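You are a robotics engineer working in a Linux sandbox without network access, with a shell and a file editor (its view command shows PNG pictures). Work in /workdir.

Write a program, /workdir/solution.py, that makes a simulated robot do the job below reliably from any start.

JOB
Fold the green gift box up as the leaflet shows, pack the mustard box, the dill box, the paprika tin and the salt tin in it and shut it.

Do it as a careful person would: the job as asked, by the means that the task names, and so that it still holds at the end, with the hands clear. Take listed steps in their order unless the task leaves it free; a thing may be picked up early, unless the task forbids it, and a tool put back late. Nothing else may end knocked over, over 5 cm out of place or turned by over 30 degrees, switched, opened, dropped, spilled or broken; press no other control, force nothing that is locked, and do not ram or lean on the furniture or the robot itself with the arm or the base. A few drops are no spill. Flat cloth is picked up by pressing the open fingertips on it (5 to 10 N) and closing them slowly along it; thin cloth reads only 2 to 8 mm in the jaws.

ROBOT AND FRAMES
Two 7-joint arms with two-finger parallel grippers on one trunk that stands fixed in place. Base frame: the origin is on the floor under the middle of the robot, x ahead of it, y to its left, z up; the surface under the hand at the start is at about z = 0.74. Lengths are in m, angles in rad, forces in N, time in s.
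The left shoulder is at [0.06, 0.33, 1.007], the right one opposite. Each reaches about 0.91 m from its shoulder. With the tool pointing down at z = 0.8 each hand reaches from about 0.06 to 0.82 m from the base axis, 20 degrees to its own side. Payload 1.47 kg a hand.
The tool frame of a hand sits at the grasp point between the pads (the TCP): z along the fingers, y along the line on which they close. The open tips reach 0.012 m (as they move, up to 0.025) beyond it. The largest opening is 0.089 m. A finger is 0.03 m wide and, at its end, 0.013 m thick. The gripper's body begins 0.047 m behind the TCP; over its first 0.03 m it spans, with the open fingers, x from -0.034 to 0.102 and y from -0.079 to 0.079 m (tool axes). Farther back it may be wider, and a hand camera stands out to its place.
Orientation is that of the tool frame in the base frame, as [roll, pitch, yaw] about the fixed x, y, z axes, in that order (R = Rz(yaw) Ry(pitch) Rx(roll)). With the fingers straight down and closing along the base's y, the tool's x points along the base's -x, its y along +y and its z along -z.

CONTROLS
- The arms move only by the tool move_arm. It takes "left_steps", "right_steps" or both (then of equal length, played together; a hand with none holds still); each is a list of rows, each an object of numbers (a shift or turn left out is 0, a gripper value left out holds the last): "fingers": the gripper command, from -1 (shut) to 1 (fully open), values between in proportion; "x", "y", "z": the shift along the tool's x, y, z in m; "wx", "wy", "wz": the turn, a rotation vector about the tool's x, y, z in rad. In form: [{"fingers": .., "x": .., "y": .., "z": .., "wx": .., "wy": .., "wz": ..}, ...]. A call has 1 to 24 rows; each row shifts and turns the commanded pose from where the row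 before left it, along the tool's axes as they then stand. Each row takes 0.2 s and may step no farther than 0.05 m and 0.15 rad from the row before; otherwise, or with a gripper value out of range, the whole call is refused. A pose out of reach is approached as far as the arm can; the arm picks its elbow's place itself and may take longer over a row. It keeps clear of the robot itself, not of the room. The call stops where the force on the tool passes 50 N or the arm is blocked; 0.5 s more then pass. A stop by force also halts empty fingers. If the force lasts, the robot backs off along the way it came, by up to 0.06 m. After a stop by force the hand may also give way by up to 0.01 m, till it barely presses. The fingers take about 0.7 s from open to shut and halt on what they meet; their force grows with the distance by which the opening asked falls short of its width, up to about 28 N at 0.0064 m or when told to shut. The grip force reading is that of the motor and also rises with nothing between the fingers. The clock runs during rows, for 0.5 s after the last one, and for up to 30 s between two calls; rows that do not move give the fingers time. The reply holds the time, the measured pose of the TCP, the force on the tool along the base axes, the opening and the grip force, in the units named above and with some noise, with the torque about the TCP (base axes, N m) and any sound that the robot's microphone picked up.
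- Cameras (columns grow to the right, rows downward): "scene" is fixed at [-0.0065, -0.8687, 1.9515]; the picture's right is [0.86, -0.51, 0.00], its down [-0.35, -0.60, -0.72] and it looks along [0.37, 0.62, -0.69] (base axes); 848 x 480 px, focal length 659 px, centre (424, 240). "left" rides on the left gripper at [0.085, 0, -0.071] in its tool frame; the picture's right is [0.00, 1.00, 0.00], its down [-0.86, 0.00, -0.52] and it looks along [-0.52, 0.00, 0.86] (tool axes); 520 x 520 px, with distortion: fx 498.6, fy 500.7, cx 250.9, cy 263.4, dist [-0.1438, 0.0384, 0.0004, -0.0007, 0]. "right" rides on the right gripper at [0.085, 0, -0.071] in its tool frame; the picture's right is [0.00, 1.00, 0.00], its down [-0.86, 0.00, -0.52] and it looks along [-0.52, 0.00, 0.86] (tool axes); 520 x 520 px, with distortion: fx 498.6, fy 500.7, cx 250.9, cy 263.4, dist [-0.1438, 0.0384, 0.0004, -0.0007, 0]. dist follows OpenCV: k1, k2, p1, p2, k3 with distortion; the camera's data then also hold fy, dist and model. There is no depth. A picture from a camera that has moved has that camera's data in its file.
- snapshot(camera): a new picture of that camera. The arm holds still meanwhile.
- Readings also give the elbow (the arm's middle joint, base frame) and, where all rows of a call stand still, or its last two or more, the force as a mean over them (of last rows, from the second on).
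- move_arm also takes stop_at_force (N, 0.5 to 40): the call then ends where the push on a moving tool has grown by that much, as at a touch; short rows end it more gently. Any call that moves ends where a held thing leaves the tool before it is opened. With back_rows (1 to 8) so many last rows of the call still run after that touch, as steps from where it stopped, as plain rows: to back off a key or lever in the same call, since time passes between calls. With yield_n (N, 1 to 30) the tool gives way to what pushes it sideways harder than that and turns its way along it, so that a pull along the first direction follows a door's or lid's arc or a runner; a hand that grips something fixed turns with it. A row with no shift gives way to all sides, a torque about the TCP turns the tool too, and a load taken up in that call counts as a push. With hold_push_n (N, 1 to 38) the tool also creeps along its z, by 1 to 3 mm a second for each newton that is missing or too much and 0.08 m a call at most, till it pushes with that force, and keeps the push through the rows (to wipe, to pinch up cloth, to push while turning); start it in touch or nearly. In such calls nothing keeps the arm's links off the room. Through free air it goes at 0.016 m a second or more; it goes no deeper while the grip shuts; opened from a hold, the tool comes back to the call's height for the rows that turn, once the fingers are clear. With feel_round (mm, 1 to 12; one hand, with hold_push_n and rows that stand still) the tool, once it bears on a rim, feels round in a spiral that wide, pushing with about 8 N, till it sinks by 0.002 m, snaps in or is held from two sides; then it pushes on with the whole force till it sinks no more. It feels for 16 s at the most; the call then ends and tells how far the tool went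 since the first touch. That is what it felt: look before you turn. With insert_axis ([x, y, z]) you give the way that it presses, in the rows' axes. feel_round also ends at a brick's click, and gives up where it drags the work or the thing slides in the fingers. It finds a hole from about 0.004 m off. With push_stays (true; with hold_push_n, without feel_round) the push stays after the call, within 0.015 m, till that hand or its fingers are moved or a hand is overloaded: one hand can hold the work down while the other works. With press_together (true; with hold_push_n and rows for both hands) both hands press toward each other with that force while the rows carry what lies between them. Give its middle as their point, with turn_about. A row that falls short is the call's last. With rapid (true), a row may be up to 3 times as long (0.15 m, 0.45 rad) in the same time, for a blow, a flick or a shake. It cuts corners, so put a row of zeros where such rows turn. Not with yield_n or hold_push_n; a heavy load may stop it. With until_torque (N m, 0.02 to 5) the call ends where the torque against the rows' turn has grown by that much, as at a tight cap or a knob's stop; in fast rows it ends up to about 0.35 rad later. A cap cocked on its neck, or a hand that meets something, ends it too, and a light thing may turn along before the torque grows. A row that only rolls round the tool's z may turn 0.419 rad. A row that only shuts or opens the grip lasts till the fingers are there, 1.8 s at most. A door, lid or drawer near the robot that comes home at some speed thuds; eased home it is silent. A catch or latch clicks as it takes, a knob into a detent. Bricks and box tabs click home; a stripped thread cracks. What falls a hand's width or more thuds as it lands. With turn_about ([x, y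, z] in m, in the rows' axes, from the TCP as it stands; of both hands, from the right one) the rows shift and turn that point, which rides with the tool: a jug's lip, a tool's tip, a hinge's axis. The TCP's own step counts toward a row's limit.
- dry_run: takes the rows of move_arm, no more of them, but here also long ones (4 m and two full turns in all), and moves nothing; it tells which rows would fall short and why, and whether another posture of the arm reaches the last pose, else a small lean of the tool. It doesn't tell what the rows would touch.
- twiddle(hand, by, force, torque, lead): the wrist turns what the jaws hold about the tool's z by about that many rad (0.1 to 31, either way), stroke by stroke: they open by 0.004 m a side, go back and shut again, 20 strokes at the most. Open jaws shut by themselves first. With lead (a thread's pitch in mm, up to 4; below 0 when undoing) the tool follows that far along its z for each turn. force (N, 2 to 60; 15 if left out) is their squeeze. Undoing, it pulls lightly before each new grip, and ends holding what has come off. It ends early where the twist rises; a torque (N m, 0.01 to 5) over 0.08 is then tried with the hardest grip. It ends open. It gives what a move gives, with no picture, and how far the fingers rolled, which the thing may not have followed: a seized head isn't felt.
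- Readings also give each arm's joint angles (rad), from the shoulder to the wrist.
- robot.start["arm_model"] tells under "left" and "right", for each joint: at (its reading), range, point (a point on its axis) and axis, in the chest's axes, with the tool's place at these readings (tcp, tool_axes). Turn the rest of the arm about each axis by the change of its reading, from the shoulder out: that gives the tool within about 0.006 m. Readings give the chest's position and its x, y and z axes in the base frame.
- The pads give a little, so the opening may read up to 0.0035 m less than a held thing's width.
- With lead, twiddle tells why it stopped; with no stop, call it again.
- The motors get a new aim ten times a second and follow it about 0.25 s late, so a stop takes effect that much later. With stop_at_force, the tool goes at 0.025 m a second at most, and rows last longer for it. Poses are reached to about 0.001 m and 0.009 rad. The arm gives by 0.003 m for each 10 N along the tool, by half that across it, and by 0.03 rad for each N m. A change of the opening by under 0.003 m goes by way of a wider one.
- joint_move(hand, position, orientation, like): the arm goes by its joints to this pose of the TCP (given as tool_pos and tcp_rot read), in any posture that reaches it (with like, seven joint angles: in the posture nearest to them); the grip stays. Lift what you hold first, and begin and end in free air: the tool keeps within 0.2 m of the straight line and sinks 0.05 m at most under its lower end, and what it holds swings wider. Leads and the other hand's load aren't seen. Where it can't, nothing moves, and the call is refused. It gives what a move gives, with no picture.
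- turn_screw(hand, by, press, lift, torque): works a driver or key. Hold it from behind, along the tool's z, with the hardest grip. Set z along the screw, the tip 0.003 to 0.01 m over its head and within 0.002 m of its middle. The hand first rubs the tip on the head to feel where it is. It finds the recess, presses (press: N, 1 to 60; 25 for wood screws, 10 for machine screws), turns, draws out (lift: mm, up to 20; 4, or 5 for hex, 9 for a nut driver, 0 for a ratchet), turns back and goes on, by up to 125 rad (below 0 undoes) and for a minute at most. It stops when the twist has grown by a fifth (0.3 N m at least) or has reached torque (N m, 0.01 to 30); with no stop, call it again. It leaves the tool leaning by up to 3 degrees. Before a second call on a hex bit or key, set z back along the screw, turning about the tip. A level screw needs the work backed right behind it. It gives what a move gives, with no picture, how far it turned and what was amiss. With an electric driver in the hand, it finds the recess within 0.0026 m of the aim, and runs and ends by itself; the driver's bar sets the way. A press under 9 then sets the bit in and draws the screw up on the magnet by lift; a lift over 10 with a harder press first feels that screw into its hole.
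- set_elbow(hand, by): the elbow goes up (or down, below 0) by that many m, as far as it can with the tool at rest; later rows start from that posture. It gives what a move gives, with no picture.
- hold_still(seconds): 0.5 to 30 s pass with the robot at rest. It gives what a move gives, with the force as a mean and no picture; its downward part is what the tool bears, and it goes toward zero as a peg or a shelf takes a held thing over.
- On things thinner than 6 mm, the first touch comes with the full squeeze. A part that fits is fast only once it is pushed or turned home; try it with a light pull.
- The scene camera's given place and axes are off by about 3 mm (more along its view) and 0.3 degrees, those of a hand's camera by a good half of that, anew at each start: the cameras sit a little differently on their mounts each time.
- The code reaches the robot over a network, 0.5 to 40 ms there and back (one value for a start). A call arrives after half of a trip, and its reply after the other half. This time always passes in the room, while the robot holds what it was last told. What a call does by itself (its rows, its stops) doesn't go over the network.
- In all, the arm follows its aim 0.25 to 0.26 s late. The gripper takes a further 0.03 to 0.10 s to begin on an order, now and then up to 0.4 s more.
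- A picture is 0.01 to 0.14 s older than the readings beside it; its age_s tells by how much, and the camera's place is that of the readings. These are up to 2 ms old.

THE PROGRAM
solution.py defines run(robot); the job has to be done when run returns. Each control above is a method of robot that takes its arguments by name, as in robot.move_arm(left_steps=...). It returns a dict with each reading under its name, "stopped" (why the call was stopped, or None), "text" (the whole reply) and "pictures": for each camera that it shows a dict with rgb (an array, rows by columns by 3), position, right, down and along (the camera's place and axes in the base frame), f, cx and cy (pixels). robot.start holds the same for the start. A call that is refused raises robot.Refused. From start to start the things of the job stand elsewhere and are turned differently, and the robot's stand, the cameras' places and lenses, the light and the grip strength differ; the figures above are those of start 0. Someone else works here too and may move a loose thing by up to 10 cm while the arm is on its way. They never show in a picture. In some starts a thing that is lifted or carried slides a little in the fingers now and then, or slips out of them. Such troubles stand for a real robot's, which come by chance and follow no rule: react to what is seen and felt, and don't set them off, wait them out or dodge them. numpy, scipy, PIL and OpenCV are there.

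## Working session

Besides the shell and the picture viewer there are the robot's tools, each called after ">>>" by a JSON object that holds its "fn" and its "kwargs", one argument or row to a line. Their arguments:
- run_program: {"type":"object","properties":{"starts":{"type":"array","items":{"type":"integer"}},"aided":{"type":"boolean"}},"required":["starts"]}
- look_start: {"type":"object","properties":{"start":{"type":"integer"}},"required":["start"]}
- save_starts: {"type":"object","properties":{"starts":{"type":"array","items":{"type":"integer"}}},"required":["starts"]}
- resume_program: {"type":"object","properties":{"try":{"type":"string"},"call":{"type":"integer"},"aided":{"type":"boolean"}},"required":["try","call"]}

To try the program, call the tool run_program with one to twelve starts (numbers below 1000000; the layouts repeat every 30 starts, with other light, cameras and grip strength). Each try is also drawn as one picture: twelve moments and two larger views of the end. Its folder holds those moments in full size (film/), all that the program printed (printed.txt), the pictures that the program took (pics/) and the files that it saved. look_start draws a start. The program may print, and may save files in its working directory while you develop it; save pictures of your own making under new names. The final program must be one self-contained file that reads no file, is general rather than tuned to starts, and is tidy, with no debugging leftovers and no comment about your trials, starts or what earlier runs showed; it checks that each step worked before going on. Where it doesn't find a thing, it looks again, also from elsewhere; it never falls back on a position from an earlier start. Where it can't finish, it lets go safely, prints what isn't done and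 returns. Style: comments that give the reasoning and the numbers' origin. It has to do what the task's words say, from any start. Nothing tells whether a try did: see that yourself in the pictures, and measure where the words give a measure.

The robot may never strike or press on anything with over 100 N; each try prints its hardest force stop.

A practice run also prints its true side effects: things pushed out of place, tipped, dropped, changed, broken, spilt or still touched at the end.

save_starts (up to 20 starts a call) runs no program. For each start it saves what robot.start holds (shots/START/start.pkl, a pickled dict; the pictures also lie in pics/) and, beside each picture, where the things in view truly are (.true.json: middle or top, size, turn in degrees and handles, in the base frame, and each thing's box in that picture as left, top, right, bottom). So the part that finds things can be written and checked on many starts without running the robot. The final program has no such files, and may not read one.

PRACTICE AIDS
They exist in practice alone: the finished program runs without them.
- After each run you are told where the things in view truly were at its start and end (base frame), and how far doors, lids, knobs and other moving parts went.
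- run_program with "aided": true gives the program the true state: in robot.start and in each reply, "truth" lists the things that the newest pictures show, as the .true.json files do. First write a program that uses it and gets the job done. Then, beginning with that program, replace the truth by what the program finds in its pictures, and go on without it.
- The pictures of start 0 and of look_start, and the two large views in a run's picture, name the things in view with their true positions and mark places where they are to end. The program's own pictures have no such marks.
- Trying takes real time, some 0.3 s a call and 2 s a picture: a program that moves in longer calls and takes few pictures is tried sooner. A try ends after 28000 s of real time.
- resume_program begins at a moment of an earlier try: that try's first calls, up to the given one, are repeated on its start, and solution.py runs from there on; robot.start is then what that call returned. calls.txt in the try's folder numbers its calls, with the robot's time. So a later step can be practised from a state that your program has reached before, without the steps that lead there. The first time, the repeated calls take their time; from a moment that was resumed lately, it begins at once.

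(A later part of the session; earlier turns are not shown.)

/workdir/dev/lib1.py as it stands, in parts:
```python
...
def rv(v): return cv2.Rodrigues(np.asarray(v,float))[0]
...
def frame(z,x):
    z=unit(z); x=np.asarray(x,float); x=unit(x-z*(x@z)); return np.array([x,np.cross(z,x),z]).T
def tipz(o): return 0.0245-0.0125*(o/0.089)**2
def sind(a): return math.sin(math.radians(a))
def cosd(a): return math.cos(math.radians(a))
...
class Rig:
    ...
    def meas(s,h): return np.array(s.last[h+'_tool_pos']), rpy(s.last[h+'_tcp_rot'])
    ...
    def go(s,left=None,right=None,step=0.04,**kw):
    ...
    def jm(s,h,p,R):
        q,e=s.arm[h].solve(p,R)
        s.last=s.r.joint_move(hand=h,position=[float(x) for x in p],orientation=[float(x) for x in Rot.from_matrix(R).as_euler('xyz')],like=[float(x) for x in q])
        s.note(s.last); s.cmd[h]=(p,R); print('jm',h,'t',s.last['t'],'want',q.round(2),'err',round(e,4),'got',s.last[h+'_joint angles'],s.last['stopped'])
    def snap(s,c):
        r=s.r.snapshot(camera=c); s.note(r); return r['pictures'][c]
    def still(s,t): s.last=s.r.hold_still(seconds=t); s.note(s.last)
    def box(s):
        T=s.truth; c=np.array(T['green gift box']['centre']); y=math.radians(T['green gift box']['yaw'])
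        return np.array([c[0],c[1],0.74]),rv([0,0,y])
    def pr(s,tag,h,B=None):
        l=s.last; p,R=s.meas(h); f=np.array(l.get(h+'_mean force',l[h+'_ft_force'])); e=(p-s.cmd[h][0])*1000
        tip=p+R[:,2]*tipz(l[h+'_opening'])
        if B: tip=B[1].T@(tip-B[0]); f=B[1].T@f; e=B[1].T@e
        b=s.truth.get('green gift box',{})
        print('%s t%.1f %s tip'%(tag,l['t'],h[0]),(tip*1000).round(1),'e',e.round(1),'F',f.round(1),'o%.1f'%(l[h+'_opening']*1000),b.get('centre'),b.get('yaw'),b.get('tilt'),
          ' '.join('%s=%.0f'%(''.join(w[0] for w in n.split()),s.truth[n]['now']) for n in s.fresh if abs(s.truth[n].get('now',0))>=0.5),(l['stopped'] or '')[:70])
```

```bash
cd /workdir; cat > dev/e4.py <<'E'
import time,os
def run(robot):
    t0=time.time(); print(os.getcwd())
    which={5145:'A',4357:'B',5317:'C'}[round(robot.start['pictures']['scene']['position'][0]*1e4)]
    g=Rig(robot); B=g.box()
    def P(u,v,w,z=(0,0,-1),x=(0,1,0),o=0.,off=(0,0)):
        R=B[1]@frame(z,x); return (B[0]+B[1]@np.array([u,v,w])/1000-R@np.array([off[0]/1000,off[1]/1000,tipz(o/1000)]),R,o/1000)
    if which=='A':
        g.jm('left',*P(-30,25,120,o=50)[:2])
        zr=(0,cosd(40),-sind(40))
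        F=lambda v,w: P(65,v,w,zr,(0,1,0),0,(15,0))
        g.jm('right',*F(-190,100)[:2])
        g.go(left=[P(-40,25,6,o=50)],right=[F(-175,-15)])
        g.go(left=[g.cmd['left']]*4,hold_push_n=10); g.pr('press','left',B)
        p,R=g.cmd['left']
        for k in (1,2,3):
            g.go(left=[(g.cmd['left'][0]-B[1][:,1]*0.012,R)],step=0.004,hold_push_n=10,push_stays=(k==3)); g.pr('drag','left',B)
        B=g.box()
        g.go(right=[F(-100,-12)]); g.still(2);g.pr('under','right',B)
        arc=lambda a,r=45: F(-56.5-r*cosd(a)-1.5*sind(a),1.5+r*sind(a)-1.5*cosd(a))
        g.go(right=[F(-100,5)],step=0.005); g.still(2); g.pr('lift','right',B)
        g.go(right=[F(-100,-12)],step=0.01); g.pr('back','right',B)
        g.go(right=[F(-100,10),arc(30),arc(45)],step=0.01); g.still(2); g.pr('45','right',B)
        g.go(right=[F(-100,10),F(-100,-12)]); g.pr('back','right',B)
        g.go(right=[F(-100,10)]+[arc(a) for a in range(30,91,10)],step=0.02); g.still(2); g.pr('90','right',B)
        g.go(right=[arc(a) for a in range(80,4,-15)]); g.pr('back','right',B)
        g.still(2); g.pr('wait','right',B)
        g.go(right=[arc(a) for a in range(10,131,10)]); g.still(2); g.pr('130','right',B)
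        g.go(right=[arc(a) for a in range(120,4,-15)]); g.pr('back','right',B)
        g.still(3); g.pr('wait','right',B); g.pr('l','left',B)
    else:
        g.jm('left',*P(30,0,120,x=(-1,0,0),o=70)[:2])
        if which=='B': F=lambda u,w: P(u,0,w,(0,0,-1),(-1,0,0),0,(15,0)); ax=[1,0,0]
        else: F=lambda u,w: P(u,0,w,(-sind(10),0,-cosd(10)),(0,1,0),60,(0,30)); ax=[0,-1,0]
        g.jm('right',*F(240,100)[:2])
        g.go(left=[P(30,0,6,x=(-1,0,0),o=70)],right=[F(240,5)])
        g.go(right=[F(240,-5)],step=0.002,stop_at_force=2); g.pr('touch','right',B)
        p,R=g.meas('right'); w0=(p[2]-F(240,0)[0][2])*1000; print('w0',w0)
        g.go(left=[g.cmd['left']]*4,hold_push_n=15,push_stays=True); g.pr('press','left',B)
        g.go(right=[F(227,w0+0.3)],step=0.005); g.pr('near','right',B)
        g.snap('right')
        g.go(right=[g.cmd['right']]*3,hold_push_n=4,insert_axis=ax); g.pr('push','right',B); print(g.last['text'].split('\n')[-3:])
        for k in range(4):
            p,R=g.cmd['right']
            g.go(right=[(p+[0,0,0.006],R)],step=0.002,hold_push_n=4,insert_axis=ax); g.pr('up','right',B)
        g.pr('l','left',B)
    print('wall',time.time()-t0)
    g.snap('right')
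E
cat dev/lib1.py dev/e4.py > solution.py
```

```text
(no output)
```

>>> {"fn": "run_program", "kwargs": {
  "starts": [18,48,78],
  "aided": true
}}

```text
start 18: the program ran to its end; ended at 47 s after 24 calls; force stops 0; side effects: gift box is still touched; picture: runs/010_start18/film.png
truly, at the start (base frame, m): green gift box middle [0.587, 0.082, 0.741], turned -92.0 degrees; mustard box middle [0.62, -0.382, 0.753], turned 16.0 degrees; green gift box inside top [0.591, 0.082, 0.743], turned -92.0 degrees; dill box middle [0.754, -0.429, 0.753], turned 16.0 degrees; paprika tin middle [0.737, -0.355, 0.753], turned 7.0 degrees; salt tin middle [0.637, -0.456, 0.753], turned 7.0 degrees; green gift box right front ear middle [0.498, -0.035, 0.741], turned to -0.0 degrees (shut 90.0, open 0.0); green gift box front wall middle [0.5, 0.085, 0.741], turned to -0.0 degrees (shut 90.0, open 0.0); green gift box right outer wall middle [0.583, -0.046, 0.741], turned to -0.0 degrees (shut 90.0, open 0.0); seasoning tray middle [0.687, -0.405, 0.746], turned 13.0 degrees; green gift box right wall top middle [0.582, -0.08, 0.741], turned to 0.0 degrees (shut 90.0, open 0.0); green gift box right inner wall middle [0.581, -0.114, 0.741], turned to 0.0 degrees (shut 90.0, open 0.0); green gift box left front ear middle [0.505, 0.205, 0.741], turned to -0.0 degrees (shut 90.0, open 0.0); green gift box right back ear middle [0.669, -0.04, 0.741], turned to 0.0 degrees (shut 90.0, open 0.0); green gift box back wall middle [0.674, 0.08, 0.741], turned to -0.0 degrees (shut 90.0, open 0.0); green gift box left outer wall middle [0.591, 0.211, 0.741], turned to -0.0 degrees (shut 90.0, open 0.0)
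truly, at the end (base frame, m): green gift box middle [0.588, 0.084, 0.741], turned -77.0 degrees; mustard box middle [0.62, -0.382, 0.753], turned 16.0 degrees; green gift box inside top [0.592, 0.085, 0.743], turned -77.0 degrees; dill box middle [0.754, -0.429, 0.753], turned 16.0 degrees; paprika tin middle [0.737, -0.355, 0.753], turned 7.0 degrees; salt tin middle [0.637, -0.456, 0.753], turned 7.0 degrees; green gift box front wall middle [0.51, 0.067, 0.761], turned to 39.9 degrees (shut 90.0, open 0.0); green gift box left outer wall middle [0.559, 0.21, 0.742], turned to 0.2 degrees (shut 90.0, open 0.0); green gift box back wall middle [0.673, 0.104, 0.742], turned to 0.0 degrees (shut 90.0, open 0.0); green gift box left front ear middle [0.484, 0.184, 0.76], turned to 0.0 degrees (shut 90.0, open 0.0); green gift box left back ear middle [0.645, 0.22, 0.742], turned to 0.3 degrees (shut 90.0, open 0.0); green gift box right front ear middle [0.538, -0.05, 0.76], turned to -0.0 degrees (shut 90.0, open 0.0); green gift box left wall top middle [0.552, 0.243, 0.742], turned to -0.0 degrees (shut 90.0, open 0.0); green gift box left inner wall middle [0.544, 0.276, 0.742], turned to -0.0 degrees (shut 90.0, open 0.0); green gift box right outer wall middle [0.616, -0.041, 0.741], turned to 0.0 degrees (shut 90.0, open 0.0); green gift box lid middle [0.756, 0.123, 0.742], turned to -0.1 degrees (shut 90.0, open 0.0)
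truly, parts that move: green gift box right front ear turns from 90 (shut) to 0 (open) degrees: -0 at the start, -0 to -0 on the way, -0 at the end; green gift box front wall turns from 90 (shut) to 0 (open) degrees: -0 at the start, -0 to 75.6 on the way, 39.9 at the end; green gift box right outer wall turns from 90 (shut) to 0 (open) degrees: -0 at the start, -0 to -0 on the way, 0 at the end; green gift box right wall top turns from 90 (shut) to 0 (open) degrees: 0 at the start, 0 to 0 on the way, 0 at the end; green gift box right inner wall turns from 90 (shut) to 0 (open) degrees: 0 at the start, 0 to 0 on the way, 0 at the end; green gift box left front ear turns from 90 (shut) to 0 (open) degrees: -0 at the start, -0 to -0 on the way, 0 at the end; green gift box right back ear turns from 90 (shut) to 0 (open) degrees: 0 at the start, 0 to 0 on the way, 0 at the end; green gift box back wall turns from 90 (shut) to 0 (open) degrees: -0 at the start, -0 to 2.3 on the way, 0 at the end
/workdir/runs/010_start18
jm left t 3.9 want [ 0.38  0.5  -0.    1.62  0.    1.02  0.34] err 0.0 got [0.389, 0.499, -0.016, 1.618, 0.014, 1.026, 0.333] None
jm right t 7.1 want [ 1.11  0.13  0.    2.44 -1.45  0.78  2.36] err 0.0 got [1.052, 0.136, 0.068, 2.433, -1.447, 0.794, 2.358] None
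press t9.5 l tip [-39.9  24.8   5. ] e [0. 0. 0.] F [-0.3 -3.2  7.8] o50.4 [0.588, 0.082, 0.741] -92.0 0  
drag t10.8 l tip [-40.5  17.2   5.3] e [0. 0. 0.] F [-1.2  3.9  9.3] o50.4 [0.583, 0.083, 0.741] -92.0 0  
drag t12.1 l tip [-40.2   6.    5. ] e [0. 0. 0.] F [ 0.3  4.2 10.3] o50.4 [0.574, 0.082, 0.741] -91.0 0  
drag t13.4 l tip [-40.3  -6.3   5.1] e [0. 0. 0.] F [-0.3  3.8  9.1] o50.4 [0.565, 0.082, 0.741] -91.0 0  
under t17.0 r tip [  65.8 -110.7  -21.3] e [ 0.7 -1.1  2.1] F [ 0.7 -1.3 -0.1] o0.0 [0.565, 0.082, 0.741] -91.0 0 fw=3 
lift t20.9 r tip [  65.2 -110.6   -5.6] e [ 0.1 -1.   0.9] F [ 1.1 -2.4 -3.6] o0.0 [0.565, 0.082, 0.743] -91.0 1 fw=14 bw=1 
back t21.8 r tip [  63.9 -109.2  -22.2] e [-1.3  0.4  1.2] F [ 0.1 -0.4 -1. ] o0.0 [0.566, 0.082, 0.741] -91.0 0 fw=3 
45 t26.3 r tip [ 65.9 -99.6  20.7] e [ 0.8 -0.6 -0.1] F [ 0.9 -2.3 -3.2] o0.0 [0.566, 0.082, 0.743] -90.0 2 fw=37 bw=2 
back t27.2 r tip [  63.6 -108.5  -23.4] e [-1.6  1.1  0. ] F [-0.2 -0.4 -0.6] o0.0 [0.566, 0.082, 0.741] -90.0 0 fw=16 
90 t32.0 r tip [ 67.  -69.8  33.4] e [ 1.8 -2.1 -1.6] F [ 2.2 -3.3 -2.2] o0.0 [0.575, 0.082, 0.742] -85.0 0 fw=67 
back t33.7 r tip [  65.3 -111.    -6.3] e [0.3 0.1 1.2] F [0.2 0.  0.2] o0.0 [0.575, 0.083, 0.741] -85.0 0 fw=35 
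wait t36.2 r tip [  65.6 -110.8   -6.2] e [0.5 0.3 1.3] F [ 0.1 -0.2  0.1] o0.0 [0.575, 0.083, 0.741] -85.0 0 fw=35 
130 t41.9 r tip [ 66.8 -39.9  25.4] e [ 1.6 -1.5 -0.1] F [ 1.8 -3.9  0.2] o0.0 [0.588, 0.084, 0.741] -77.0 0 fw=76 
back t44.0 r tip [  64.2 -110.5    0.8] e [-0.9 -0.5  0.5] F [-0.5  0.1  1.3] o0.0 [0.588, 0.084, 0.741] -77.0 0 fw=40 
wait t47.5 r tip [  64.7 -110.2    0.8] e [-0.4 -0.2  0.5] F [ 0.1 -0.  -0. ] o0.0 [0.588, 0.084, 0.741] -77.0 0 fw=40 
l t47.5 l tip [-40.7  15.8   5.1] e [ 0.  -0.6  0. ] F [-0.5  2.6  9.7] o50.4 [0.588, 0.084, 0.741] -77.0 0 fw=40 
wall 98.51978921890259

start 48: the program ran to its end; ended at 23 s after 13 calls; force stops 0; side effects: gift box is still touched; gift box right inner is still touched; picture: runs/010_start48/film.png
truly, at the start (base frame, m): green gift box middle [0.587, 0.082, 0.741], turned -92.0 degrees; mustard box middle [0.62, -0.382, 0.753], turned 16.0 degrees; green gift box inside top [0.591, 0.082, 0.743], turned -92.0 degrees; dill box middle [0.754, -0.429, 0.753], turned 16.0 degrees; paprika tin middle [0.737, -0.355, 0.753], turned 7.0 degrees; salt tin middle [0.637, -0.456, 0.753], turned 7.0 degrees; green gift box front wall middle [0.5, 0.085, 0.741], turned to -0.0 degrees (shut 90.0, open 0.0); green gift box right front ear middle [0.498, -0.035, 0.741], turned to -0.0 degrees (shut 90.0, open 0.0); green gift box left front ear middle [0.505, 0.205, 0.741], turned to -0.0 degrees (shut 90.0, open 0.0); seasoning tray middle [0.687, -0.405, 0.746], turned 13.0 degrees; green gift box right outer wall middle [0.583, -0.046, 0.741], turned to -0.0 degrees (shut 90.0, open 0.0); green gift box right wall top middle [0.582, -0.08, 0.741], turned to 0.0 degrees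 (shut 90.0, open 0.0); green gift box left outer wall middle [0.591, 0.211, 0.741], turned to -0.0 degrees (shut 90.0, open 0.0); green gift box right inner wall middle [0.581, -0.114, 0.741], turned to 0.0 degrees (shut 90.0, open 0.0); green gift box left wall top middle [0.592, 0.245, 0.741], turned to 0.0 degrees (shut 90.0, open 0.0); green gift box back wall middle [0.674, 0.08, 0.741], turned to -0.0 degrees (shut 90.0, open 0.0)
truly, at the end (base frame, m): green gift box middle [0.587, 0.082, 0.741], turned -92.0 degrees; mustard box middle [0.62, -0.382, 0.753], turned 16.0 degrees; green gift box inside top [0.591, 0.082, 0.743], turned -92.0 degrees; dill box middle [0.754, -0.429, 0.753], turned 16.0 degrees; paprika tin middle [0.737, -0.355, 0.753], turned 7.0 degrees; salt tin middle [0.637, -0.456, 0.753], turned 7.0 degrees; green gift box right inner wall middle [0.581, -0.112, 0.757], turned to 4.3 degrees (shut 90.0, open 0.0); green gift box right wall top middle [0.582, -0.08, 0.749], turned to 4.8 degrees (shut 90.0, open 0.0); green gift box front wall middle [0.501, 0.085, 0.741], turned to 0.0 degrees (shut 90.0, open 0.0); green gift box back wall middle [0.675, 0.079, 0.741], turned to 0.0 degrees (shut 90.0, open 0.0); green gift box right outer wall middle [0.583, -0.046, 0.745], turned to 6.1 degrees (shut 90.0, open 0.0); green gift box right back ear middle [0.669, -0.04, 0.741], turned to 0.0 degrees (shut 90.0, open 0.0); green gift box right front ear middle [0.498, -0.035, 0.741], turned to 0.0 degrees (shut 90.0, open 0.0); green gift box left outer wall middle [0.592, 0.211, 0.741], turned to 0.0 degrees (shut 90.0, open 0.0); green gift box left back ear middle [0.677, 0.199, 0.742], turned to 0.0 degrees (shut 90.0, open 0.0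); green gift box left front ear middle [0.506, 0.205, 0.742], turned to 0.0 degrees (shut 90.0, open 0.0)
truly, parts that move: green gift box front wall turns from 90 (shut) to 0 (open) degrees: -0 at the start, -0 to -0 on the way, 0 at the end; green gift box right front ear turns from 90 (shut) to 0 (open) degrees: -0 at the start, -0 to -0 on the way, 0 at the end; green gift box left front ear turns from 90 (shut) to 0 (open) degrees: -0 at the start, -0 to -0 on the way, 0 at the end; green gift box right outer wall turns from 90 (shut) to 0 (open) degrees: -0 at the start, -0 to 6.1 on the way, 6.1 at the end; green gift box right wall top turns from 90 (shut) to 0 (open) degrees: 0 at the start, 0 to 4.8 on the way, 4.8 at the end; green gift box left outer wall turns from 90 (shut) to 0 (open) degrees: -0 at the start, -0 to -0 on the way, 0 at the end; green gift box right inner wall turns from 90 (shut) to 0 (open) degrees: 0 at the start, 0 to 4.3 on the way, 4.3 at the end; green gift box left wall top turns from 90 (shut) to 0 (open) degrees: 0 at the start, 0 to 0 on the way, 0 at the end
/workdir/runs/010_start48
jm left t 5.9 want [ 0.49  0.5  -0.    1.62  0.    1.01  2.02] err 0.0 got [0.499, 0.503, -0.016, 1.623, 0.009, 1.018, 2.014] None
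jm right t 11.0 want [ 0.29  0.35  0.    1.9  -0.    0.9  -1.24] err 0.0 got [0.274, 0.351, 0.024, 1.895, -0.014, 0.897, -1.229] None
touch t13.7 r tip [255.5  -0.   -0.1] e [0. 0. 0.] F [-0.8 -0.1  0.2] o0.1 [0.587, 0.082, 0.742] -92.0 0  stopped in row 5 (right hand): the force on the tool changed by as muc
w0 -0.09999999999998899
press t15.1 l tip [31.1  0.5  4.5] e [0. 0. 0.] F [-1.9 -3.5 11. ] o72.5 [0.587, 0.082, 0.741] -92.0 0  
near t16.3 r tip [240.8  -0.4   0.2] e [-1.1 -0.5  0. ] F [-1.1 -0.4 -0.2] o0.1 [0.587, 0.082, 0.741] -92.0 0  
push t17.5 r tip [239.6   0.6   0.2] e [0. 0. 0.] F [ 2.2 -0.2  1. ] o0.1 [0.587, 0.082, 0.741] -92.0 0  
["right joints allow a turn about the tool's z of: [4.887, -2.443]", 'chest position: [-0.0004, 0.0001, 1.0071]', 'chest axes: [[1.0, 0.0, 0.0005], [0.0, 1.0, 0.0], [-0.0005, 0.0, 1.0]]']
up t18.8 r tip [239.8   0.7   5. ] e [0. 0. 0.] F [ 4.2 -1.2 -0.5] o0.1 [0.587, 0.082, 0.741] -92.0 0 rwt=0 row=2 
up t20.1 r tip [239.1   0.6  12.3] e [0. 0. 0.] F [3.  0.5 0.1] o0.1 [0.587, 0.082, 0.741] -92.0 0 riw=2 rwt=2 row=4 
up t21.4 r tip [238.4   0.6  17.4] e [0. 0. 0.] F [ 4.2  0.5 -0.4] o0.1 [0.587, 0.082, 0.741] -92.0 0 riw=3 rwt=3 row=5 
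up t22.8 r tip [237.4   0.3  23.5] e [0. 0. 0.] F [3.6 0.6 0.9] o0.1 [0.587, 0.082, 0.741] -92.0 0 riw=4 rwt=5 row=6 
l t22.8 l tip [31.1  0.7  4.5] e [-0.   0.2  0. ] F [-2.4 -5.3 14.3] o72.5 [0.587, 0.082, 0.741] -92.0 0 riw=4 rwt=5 row=6 
wall 39.08698749542236

start 78: the program ran to its end; ended at 21 s after 13 calls; force stops 0; side effects: gift box is still touched; picture: runs/010_start78/film.png
truly, at the start (base frame, m): green gift box middle [0.587, 0.082, 0.741], turned -92.0 degrees; mustard box middle [0.62, -0.382, 0.753], turned 16.0 degrees; green gift box inside top [0.591, 0.082, 0.743], turned -92.0 degrees; dill box middle [0.754, -0.429, 0.753], turned 16.0 degrees; paprika tin middle [0.737, -0.355, 0.753], turned 7.0 degrees; salt tin middle [0.637, -0.456, 0.753], turned 7.0 degrees; green gift box front wall middle [0.5, 0.085, 0.741], turned to -0.0 degrees (shut 90.0, open 0.0); green gift box right front ear middle [0.498, -0.035, 0.741], turned to -0.0 degrees (shut 90.0, open 0.0); green gift box left front ear middle [0.505, 0.205, 0.741], turned to -0.0 degrees (shut 90.0, open 0.0); green gift box right outer wall middle [0.583, -0.046, 0.741], turned to -0.0 degrees (shut 90.0, open 0.0); green gift box left outer wall middle [0.591, 0.211, 0.741], turned to -0.0 degrees (shut 90.0, open 0.0); green gift box right wall top middle [0.582, -0.08, 0.741], turned to 0.0 degrees (shut 90.0, open 0.0); green gift box left wall top middle [0.592, 0.245, 0.741], turned to 0.0 degrees (shut 90.0, open 0.0); green gift box back wall middle [0.674, 0.08, 0.741], turned to -0.0 degrees (shut 90.0, open 0.0); green gift box right inner wall middle [0.581, -0.114, 0.741], turned to 0.0 degrees (shut 90.0, open 0.0); green gift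 box left inner wall middle [0.593, 0.278, 0.741], turned to 0.0 degrees (shut 90.0, open 0.0)
truly, at the end (base frame, m): green gift box middle [0.588, 0.082, 0.741], turned -92.0 degrees; mustard box middle [0.62, -0.382, 0.753], turned 16.0 degrees; green gift box inside top [0.592, 0.082, 0.743], turned -92.0 degrees; dill box middle [0.754, -0.429, 0.753], turned 16.0 degrees; paprika tin middle [0.737, -0.355, 0.753], turned 7.0 degrees; salt tin middle [0.637, -0.456, 0.753], turned 7.0 degrees; green gift box right wall top middle [0.582, -0.081, 0.742], turned to -0.0 degrees (shut 90.0, open 0.0); green gift box right inner wall middle [0.581, -0.114, 0.742], turned to -0.0 degrees (shut 90.0, open 0.0); green gift box right outer wall middle [0.583, -0.047, 0.741], turned to 0.0 degrees (shut 90.0, open 0.0); green gift box back wall middle [0.675, 0.079, 0.741], turned to 0.0 degrees (shut 90.0, open 0.0); green gift box front wall middle [0.501, 0.085, 0.741], turned to 0.0 degrees (shut 90.0, open 0.0); green gift box right front ear middle [0.498, -0.035, 0.742], turned to 0.0 degrees (shut 90.0, open 0.0); green gift box right back ear middle [0.669, -0.04, 0.741], turned to 0.0 degrees (shut 90.0, open 0.0); green gift box left outer wall middle [0.592, 0.211, 0.742], turned to 0.0 degrees (shut 90.0, open 0.0); green gift box left back ear middle [0.677, 0.199, 0.742], turned to 0.0 degrees (shut 90.0, open 0.0); green gift box lid middle [0.76, 0.077, 0.742], turned to 0.0 degrees (shut 90.0, open 0.0)
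truly, parts that move: green gift box front wall turns from 90 (shut) to 0 (open) degrees: -0 at the start, -0 to -0 on the way, 0 at the end; green gift box right front ear turns from 90 (shut) to 0 (open) degrees: -0 at the start, -0 to -0 on the way, 0 at the end; green gift box left front ear turns from 90 (shut) to 0 (open) degrees: -0 at the start, -0 to -0 on the way, -0 at the end; green gift box right outer wall turns from 90 (shut) to 0 (open) degrees: -0 at the start, -0 to -0 on the way, 0 at the end; green gift box left outer wall turns from 90 (shut) to 0 (open) degrees: -0 at the start, -0 to -0 on the way, 0 at the end; green gift box right wall top turns from 90 (shut) to 0 (open) degrees: 0 at the start, 0 to 0 on the way, -0 at the end; green gift box left wall top turns from 90 (shut) to 0 (open) degrees: 0 at the start, 0 to 0 on the way, 0 at the end; green gift box back wall turns from 90 (shut) to 0 (open) degrees: -0 at the start, -0 to -0 on the way, 0 at the end
/workdir/runs/010_start78
jm left t 6.0 want [ 0.49  0.5  -0.    1.62  0.    1.01  2.02] err 0.0 got [0.503, 0.504, -0.019, 1.621, 0.014, 1.019, 2.009] None
jm right t 9.6 want [0.31 0.36 0.   1.9  0.22 0.83 0.2 ] err 0.0 got [0.272, 0.365, 0.044, 1.897, 0.202, 0.836, 0.211] None
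touch t11.9 r tip [209.6  -0.6   8.6] e [0. 0. 0.] F [-0.2 -0.9  0.4] o60.0 [0.587, 0.082, 0.741] -92.0 0  stopped in row 3 (right hand): the force on the tool changed by as muc
w0 3.357556904698744
press t13.8 l tip [30.2  2.6  4.6] e [0. 0. 0.] F [-2.7 -3.6 13. ] o71.6 [0.587, 0.082, 0.741] -92.0 0  
near t14.9 r tip [197.9   0.9   9.3] e [0.5 0.8 0.4] F [-0.7  0.6 -1. ] o60.0 [0.587, 0.082, 0.741] -92.0 0  
push t16.0 r tip [193.2   1.3  10.9] e [0. 0. 0.] F [ 0.7 -0.3  0.6] o60.2 [0.588, 0.082, 0.741] -92.0 0  
["right joints allow a turn about the tool's z of: [3.316, -4.014]", 'chest position: [-0.0004, -0.0, 1.007]', 'chest axes: [[1.0, 0.0, 0.0004], [0.0, 1.0, 0.0], [-0.0004, 0.0, 1.0]]']
up t17.4 r tip [185.1   0.6  17.1] e [0. 0. 0.] F [-0.7  1.  -0.1] o60.2 [0.588, 0.082, 0.741] -92.0 0  
up t18.7 r tip [177.6   1.   24.7] e [0. 0. 0.] F [ 0.2  0.1 -0.2] o60.2 [0.588, 0.082, 0.741] -92.0 0  
up t20.0 r tip [169.3   1.1  32.5] e [0. 0. 0.] F [ 0.1  1.2 -0.2] o60.2 [0.588, 0.082, 0.741] -92.0 0  
up t21.3 r tip [161.6   1.   39.8] e [0. 0. 0.] F [-0.6 -0.  -1. ] o60.2 [0.588, 0.082, 0.741] -92.0 0  
l t21.3 l tip [30.3  2.7  4.6] e [0.1 0.1 0. ] F [-3.  -4.5 16.1] o71.6 [0.588, 0.082, 0.741] -92.0 0  
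wall 33.6159508228302
```

```bash
cd /workdir; for R in $(ls -d runs/*|tail -3); do echo $R; cat $R/printed.txt | cut -c1-200; done
```

```text
runs/010_start18
/workdir/runs/010_start18
jm left t 3.9 want [ 0.38  0.5  -0.    1.62  0.    1.02  0.34] err 0.0 got [0.389, 0.499, -0.016, 1.618, 0.014, 1.026, 0.333] None
jm right t 7.1 want [ 1.11  0.13  0.    2.44 -1.45  0.78  2.36] err 0.0 got [1.052, 0.136, 0.068, 2.433, -1.447, 0.794, 2.358] None
press t9.5 l tip [-39.9  24.8   5. ] e [0. 0. 0.] F [-0.3 -3.2  7.8] o50.4 [0.588, 0.082, 0.741] -92.0 0  
drag t10.8 l tip [-40.5  17.2   5.3] e [0. 0. 0.] F [-1.2  3.9  9.3] o50.4 [0.583, 0.083, 0.741] -92.0 0  
drag t12.1 l tip [-40.2   6.    5. ] e [0. 0. 0.] F [ 0.3  4.2 10.3] o50.4 [0.574, 0.082, 0.741] -91.0 0  
drag t13.4 l tip [-40.3  -6.3   5.1] e [0. 0. 0.] F [-0.3  3.8  9.1] o50.4 [0.565, 0.082, 0.741] -91.0 0  
under t17.0 r tip [  65.8 -110.7  -21.3] e [ 0.7 -1.1  2.1] F [ 0.7 -1.3 -0.1] o0.0 [0.565, 0.082, 0.741] -91.0 0 fw=3 
lift t20.9 r tip [  65.2 -110.6   -5.6] e [ 0.1 -1.   0.9] F [ 1.1 -2.4 -3.6] o0.0 [0.565, 0.082, 0.743] -91.0 1 fw=14 bw=1 
back t21.8 r tip [  63.9 -109.2  -22.2] e [-1.3  0.4  1.2] F [ 0.1 -0.4 -1. ] o0.0 [0.566, 0.082, 0.741] -91.0 0 fw=3 
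45 t26.3 r tip [ 65.9 -99.6  20.7] e [ 0.8 -0.6 -0.1] F [ 0.9 -2.3 -3.2] o0.0 [0.566, 0.082, 0.743] -90.0 2 fw=37 bw=2 
back t27.2 r tip [  63.6 -108.5  -23.4] e [-1.6  1.1  0. ] F [-0.2 -0.4 -0.6] o0.0 [0.566, 0.082, 0.741] -90.0 0 fw=16 
90 t32.0 r tip [ 67.  -69.8  33.4] e [ 1.8 -2.1 -1.6] F [ 2.2 -3.3 -2.2] o0.0 [0.575, 0.082, 0.742] -85.0 0 fw=67 
back t33.7 r tip [  65.3 -111.    -6.3] e [0.3 0.1 1.2] F [0.2 0.  0.2] o0.0 [0.575, 0.083, 0.741] -85.0 0 fw=35 
wait t36.2 r tip [  65.6 -110.8   -6.2] e [0.5 0.3 1.3] F [ 0.1 -0.2  0.1] o0.0 [0.575, 0.083, 0.741] -85.0 0 fw=35 
130 t41.9 r tip [ 66.8 -39.9  25.4] e [ 1.6 -1.5 -0.1] F [ 1.8 -3.9  0.2] o0.0 [0.588, 0.084, 0.741] -77.0 0 fw=76 
back t44.0 r tip [  64.2 -110.5    0.8] e [-0.9 -0.5  0.5] F [-0.5  0.1  1.3] o0.0 [0.588, 0.084, 0.741] -77.0 0 fw=40 
wait t47.5 r tip [  64.7 -110.2    0.8] e [-0.4 -0.2  0.5] F [ 0.1 -0.  -0. ] o0.0 [0.588, 0.084, 0.741] -77.0 0 fw=40 
l t47.5 l tip [-40.7  15.8   5.1] e [ 0.  -0.6  0. ] F [-0.5  2.6  9.7] o50.4 [0.588, 0.084, 0.741] -77.0 0 fw=40 
wall 98.51978921890259
runs/010_start48
/workdir/runs/010_start48
jm left t 5.9 want [ 0.49  0.5  -0.    1.62  0.    1.01  2.02] err 0.0 got [0.499, 0.503, -0.016, 1.623, 0.009, 1.018, 2.014] None
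jm right t 11.0 want [ 0.29  0.35  0.    1.9  -0.    0.9  -1.24] err 0.0 got [0.274, 0.351, 0.024, 1.895, -0.014, 0.897, -1.229] None
touch t13.7 r tip [255.5  -0.   -0.1] e [0. 0. 0.] F [-0.8 -0.1  0.2] o0.1 [0.587, 0.082, 0.742] -92.0 0  stopped in row 5 (right hand): the force on the tool changed by as muc
w0 -0.09999999999998899
press t15.1 l tip [31.1  0.5  4.5] e [0. 0. 0.] F [-1.9 -3.5 11. ] o72.5 [0.587, 0.082, 0.741] -92.0 0  
near t16.3 r tip [240.8  -0.4   0.2] e [-1.1 -0.5  0. ] F [-1.1 -0.4 -0.2] o0.1 [0.587, 0.082, 0.741] -92.0 0  
push t17.5 r tip [239.6   0.6   0.2] e [0. 0. 0.] F [ 2.2 -0.2  1. ] o0.1 [0.587, 0.082, 0.741] -92.0 0  
["right joints allow a turn about the tool's z of: [4.887, -2.443]", 'chest position: [-0.0004, 0.0001, 1.0071]', 'chest axes: [[1.0, 0.0, 0.0005], [0.0, 1.0, 0.0], [-0.0005, 0.0, 1.0]]']
up t18.8 r tip [239.8   0.7   5. ] e [0. 0. 0.] F [ 4.2 -1.2 -0.5] o0.1 [0.587, 0.082, 0.741] -92.0 0 rwt=0 row=2 
up t20.1 r tip [239.1   0.6  12.3] e [0. 0. 0.] F [3.  0.5 0.1] o0.1 [0.587, 0.082, 0.741] -92.0 0 riw=2 rwt=2 row=4 
up t21.4 r tip [238.4   0.6  17.4] e [0. 0. 0.] F [ 4.2  0.5 -0.4] o0.1 [0.587, 0.082, 0.741] -92.0 0 riw=3 rwt=3 row=5 
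up t22.8 r tip [237.4   0.3  23.5] e [0. 0. 0.] F [3.6 0.6 0.9] o0.1 [0.587, 0.082, 0.741] -92.0 0 riw=4 rwt=5 row=6 
l t22.8 l tip [31.1  0.7  4.5] e [-0.   0.2  0. ] F [-2.4 -5.3 14.3] o72.5 [0.587, 0.082, 0.741] -92.0 0 riw=4 rwt=5 row=6 
wall 39.08698749542236
runs/010_start78
/workdir/runs/010_start78
jm left t 6.0 want [ 0.49  0.5  -0.    1.62  0.    1.01  2.02] err 0.0 got [0.503, 0.504, -0.019, 1.621, 0.014, 1.019, 2.009] None
jm right t 9.6 want [0.31 0.36 0.   1.9  0.22 0.83 0.2 ] err 0.0 got [0.272, 0.365, 0.044, 1.897, 0.202, 0.836, 0.211] None
touch t11.9 r tip [209.6  -0.6   8.6] e [0. 0. 0.] F [-0.2 -0.9  0.4] o60.0 [0.587, 0.082, 0.741] -92.0 0  stopped in row 3 (right hand): the force on the tool changed by as muc
w0 3.357556904698744
press t13.8 l tip [30.2  2.6  4.6] e [0. 0. 0.] F [-2.7 -3.6 13. ] o71.6 [0.587, 0.082, 0.741] -92.0 0  
near t14.9 r tip [197.9   0.9   9.3] e [0.5 0.8 0.4] F [-0.7  0.6 -1. ] o60.0 [0.587, 0.082, 0.741] -92.0 0  
push t16.0 r tip [193.2   1.3  10.9] e [0. 0. 0.] F [ 0.7 -0.3  0.6] o60.2 [0.588, 0.082, 0.741] -92.0 0  
["right joints allow a turn about the tool's z of: [3.316, -4.014]", 'chest position: [-0.0004, -0.0, 1.007]', 'chest axes: [[1.0, 0.0, 0.0004], [0.0, 1.0, 0.0], [-0.0004, 0.0, 1.0]]']
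up t17.4 r tip [185.1   0.6  17.1] e [0. 0. 0.] F [-0.7  1.  -0.1] o60.2 [0.588, 0.082, 0.741] -92.0 0  
up t18.7 r tip [177.6   1.   24.7] e [0. 0. 0.] F [ 0.2  0.1 -0.2] o60.2 [0.588, 0.082, 0.741] -92.0 0  
up t20.0 r tip [169.3   1.1  32.5] e [0. 0. 0.] F [ 0.1  1.2 -0.2] o60.2 [0.588, 0.082, 0.741] -92.0 0  
up t21.3 r tip [161.6   1.   39.8] e [0. 0. 0.] F [-0.6 -0.  -1. ] o60.2 [0.588, 0.082, 0.741] -92.0 0  
l t21.3 l tip [30.3  2.7  4.6] e [0.1 0.1 0. ] F [-3.  -4.5 16.1] o71.6 [0.588, 0.082, 0.741] -92.0 0  
wall 33.6159508228302
```

```bash
cd /workdir
python3 - <<'E'
s=open('dev/lib1.py').read()
s=s.replace("def tipz(o): return 0.0245-0.0125*(o/0.089)**2","def tipz(o): return math.sqrt(0.055**2-(o/2-0.009)**2)-0.02976\nimport os,time\nSTART=int(os.getcwd().split('start')[-1]) if 'start' in os.getcwd() else -1\ndef log(*a):\n    with open('log.txt','a') as f: print(*a,file=f)")
s=s.replace("print('jm'","log('jm'").replace("print('%s t%.1f","log('%s t%.1f")
s+='''
    def P(s,u,v,w,z=(0,0,-1),x=(0,1,0),o=0.,off=(0,0)):
        B=s.B; R=B[1]@frame(z,x)
        return (B[0]+B[1]@np.array([u,v,w])/1000-R@np.array([off[0]/1000,off[1]/1000,tipz(o/1000)]),R,o/1000)
    def drag(s,h,path,x=(0,1,0)):
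        s.B=s.box(); p,R,o=s.P(0,0,6,x=x,o=89); s.jm(h,p+[0,0,0.08],R)
        s.go(**{h:[(p,R,o)]}); s.go(**{h:[(p,R)]*3},hold_push_n=10)
        y0=math.atan2(s.B[1][1,0],s.B[1][0,0]); z=s.cmd[h][0][2]
        s.cmd[h]=(np.array([p[0],p[1],z]),R)
        wps=[(np.array([a,b,z]),rv([0,0,math.radians(c)-y0])@R) for a,b,c in path]
        s.go(**{h:wps},step=0.015,hold_push_n=10); s.pr('dragged',h)
        s.go(**{h:[(s.cmd[h][0]+[0,0,0.06],s.cmd[h][1])]}); s.pr('up',h); s.cmd[h]=s.meas(h); s.B=s.box()
'''
open('dev/lib1.py','w').write(s)
E
cat > dev/e5.py <<'E'
def run(robot):
    g=Rig(robot); P=g.P
    g.drag('left',[(0.58,0.10,0)],x=(0,-1,0) if 0 else (0,1,0))
    B=g.B
    if START in (18,48):
        zl=(0,-sind(22),-cosd(22))
        g.go(left=[P(0,38,40,zl,o=80,off=(-15,0)),P(0,24,5,zl,o=80,off=(15,0))] if 0 else [P(0,50,40,zl,o=80,off=(15,0)),P(0,50,5,zl,o=80,off=(15,0))])
        F=lambda v,w,lean=0: P(0,v,w,(0,sind(lean),-cosd(lean)),(0,-1,0),30,(-15,0))
        g.jm('right',*F(-130,80)[:2])
        g.go(left=[g.cmd['left']]*4,hold_push_n=25,push_stays=True); g.pr('press','left',B); B=g.B=g.box()
        g.go(right=[F(-125,8)]); g.go(right=[F(-122,0),F(-118,0)],step=0.003); g.pr('near','right',B)
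        g.go(right=[g.cmd['right']]*3,hold_push_n=8,insert_axis=[-1,0,0]); g.pr('push','right',B)
        a0=0
        for a1 in (10,25,40,55):
            p,R=g.cmd['right']; am=(a0+a1)/2
            e=lambda a: B[1]@np.array([0,-0.061*cosd(a),0.061*sind(a)])
            ax=R.T@(-e(am)/0.061)
            g.go(right=[(p+e(a)-e(a0),R) for a in np.linspace(a0,a1,5)[1:]],hold_push_n=7,insert_axis=[float(x) for x in ax]); g.pr('arc%d'%a1,'right',B); a0=a1
        arc=lambda a,lean,r=50: F(-56.5-r*cosd(a)-1.5*sind(a),1.5+r*sind(a)-1.5*cosd(a),lean)
        g.go(right=[arc(70,20),arc(80,30),arc(90,30)],step=0.01); g.still(2); g.pr('90','right',B)
        def cyc(top,hold=1.0):
            g.go(right=[arc(a,30) for a in list(range(60,top,15))+[top]]); g.still(hold); g.pr('top%d'%top,'right',B)
            g.go(right=[arc(a,30) for a in range(top-15,50,-15)]+[F(-115,35,30)]); g.pr('  rest','right',B)
        g.go(right=[F(-115,35,30)]); g.pr('  rest','right',B)
        if START==18:
            for top in (110,130,145,160): cyc(top)
        else:
            cyc(130); cyc(130,10); cyc(130); g.still(10); g.pr('later','right',B)
    else:
        g.jm('right',*P(0,-20,100,(0,sind(30),-cosd(30)),(0,-1,0),80,(15,0))[:2])
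        F=lambda v,w,lean=0: P(0,v,w,(0,-sind(lean),-cosd(lean)),(0,1,0),0,(-15,0))
        g.go(left=[F(292,60),F(292,8)],right=[P(0,-45,5,(0,sind(30),-cosd(30)),(0,-1,0),80,(15,0))])
        g.go(right=[g.cmd['right']]*4,hold_push_n=20,push_stays=True); g.pr('press','right',B); B=g.B=g.box()
        g.snap('left')
        g.go(left=[F(288,0),F(283,0)],step=0.003); g.pr('near','left',B)
        g.go(left=[g.cmd['left']]*3,hold_push_n=3,insert_axis=[-1,0,0]); g.pr('push','left',B); g.snap('scene')
        a0=0
        for a1 in (5,10,20,30,40,50,60):
            p,R=g.cmd['left']; am=(a0+a1)/2
            e=lambda a: B[1]@np.array([0,0.226*cosd(a),0.226*sind(a)])
            ax=R.T@(-e(am)/0.226)
            g.go(left=[(p+e(a)-e(a0),R) for a in np.linspace(a0,a1,7)[1:]],hold_push_n=2,insert_axis=[float(x) for x in ax]); g.pr('arc%d'%a1,'left',B); a0=a1
    g.snap('scene')
E
cat dev/lib1.py dev/e5.py > solution.py
```

```text
(no output)
```

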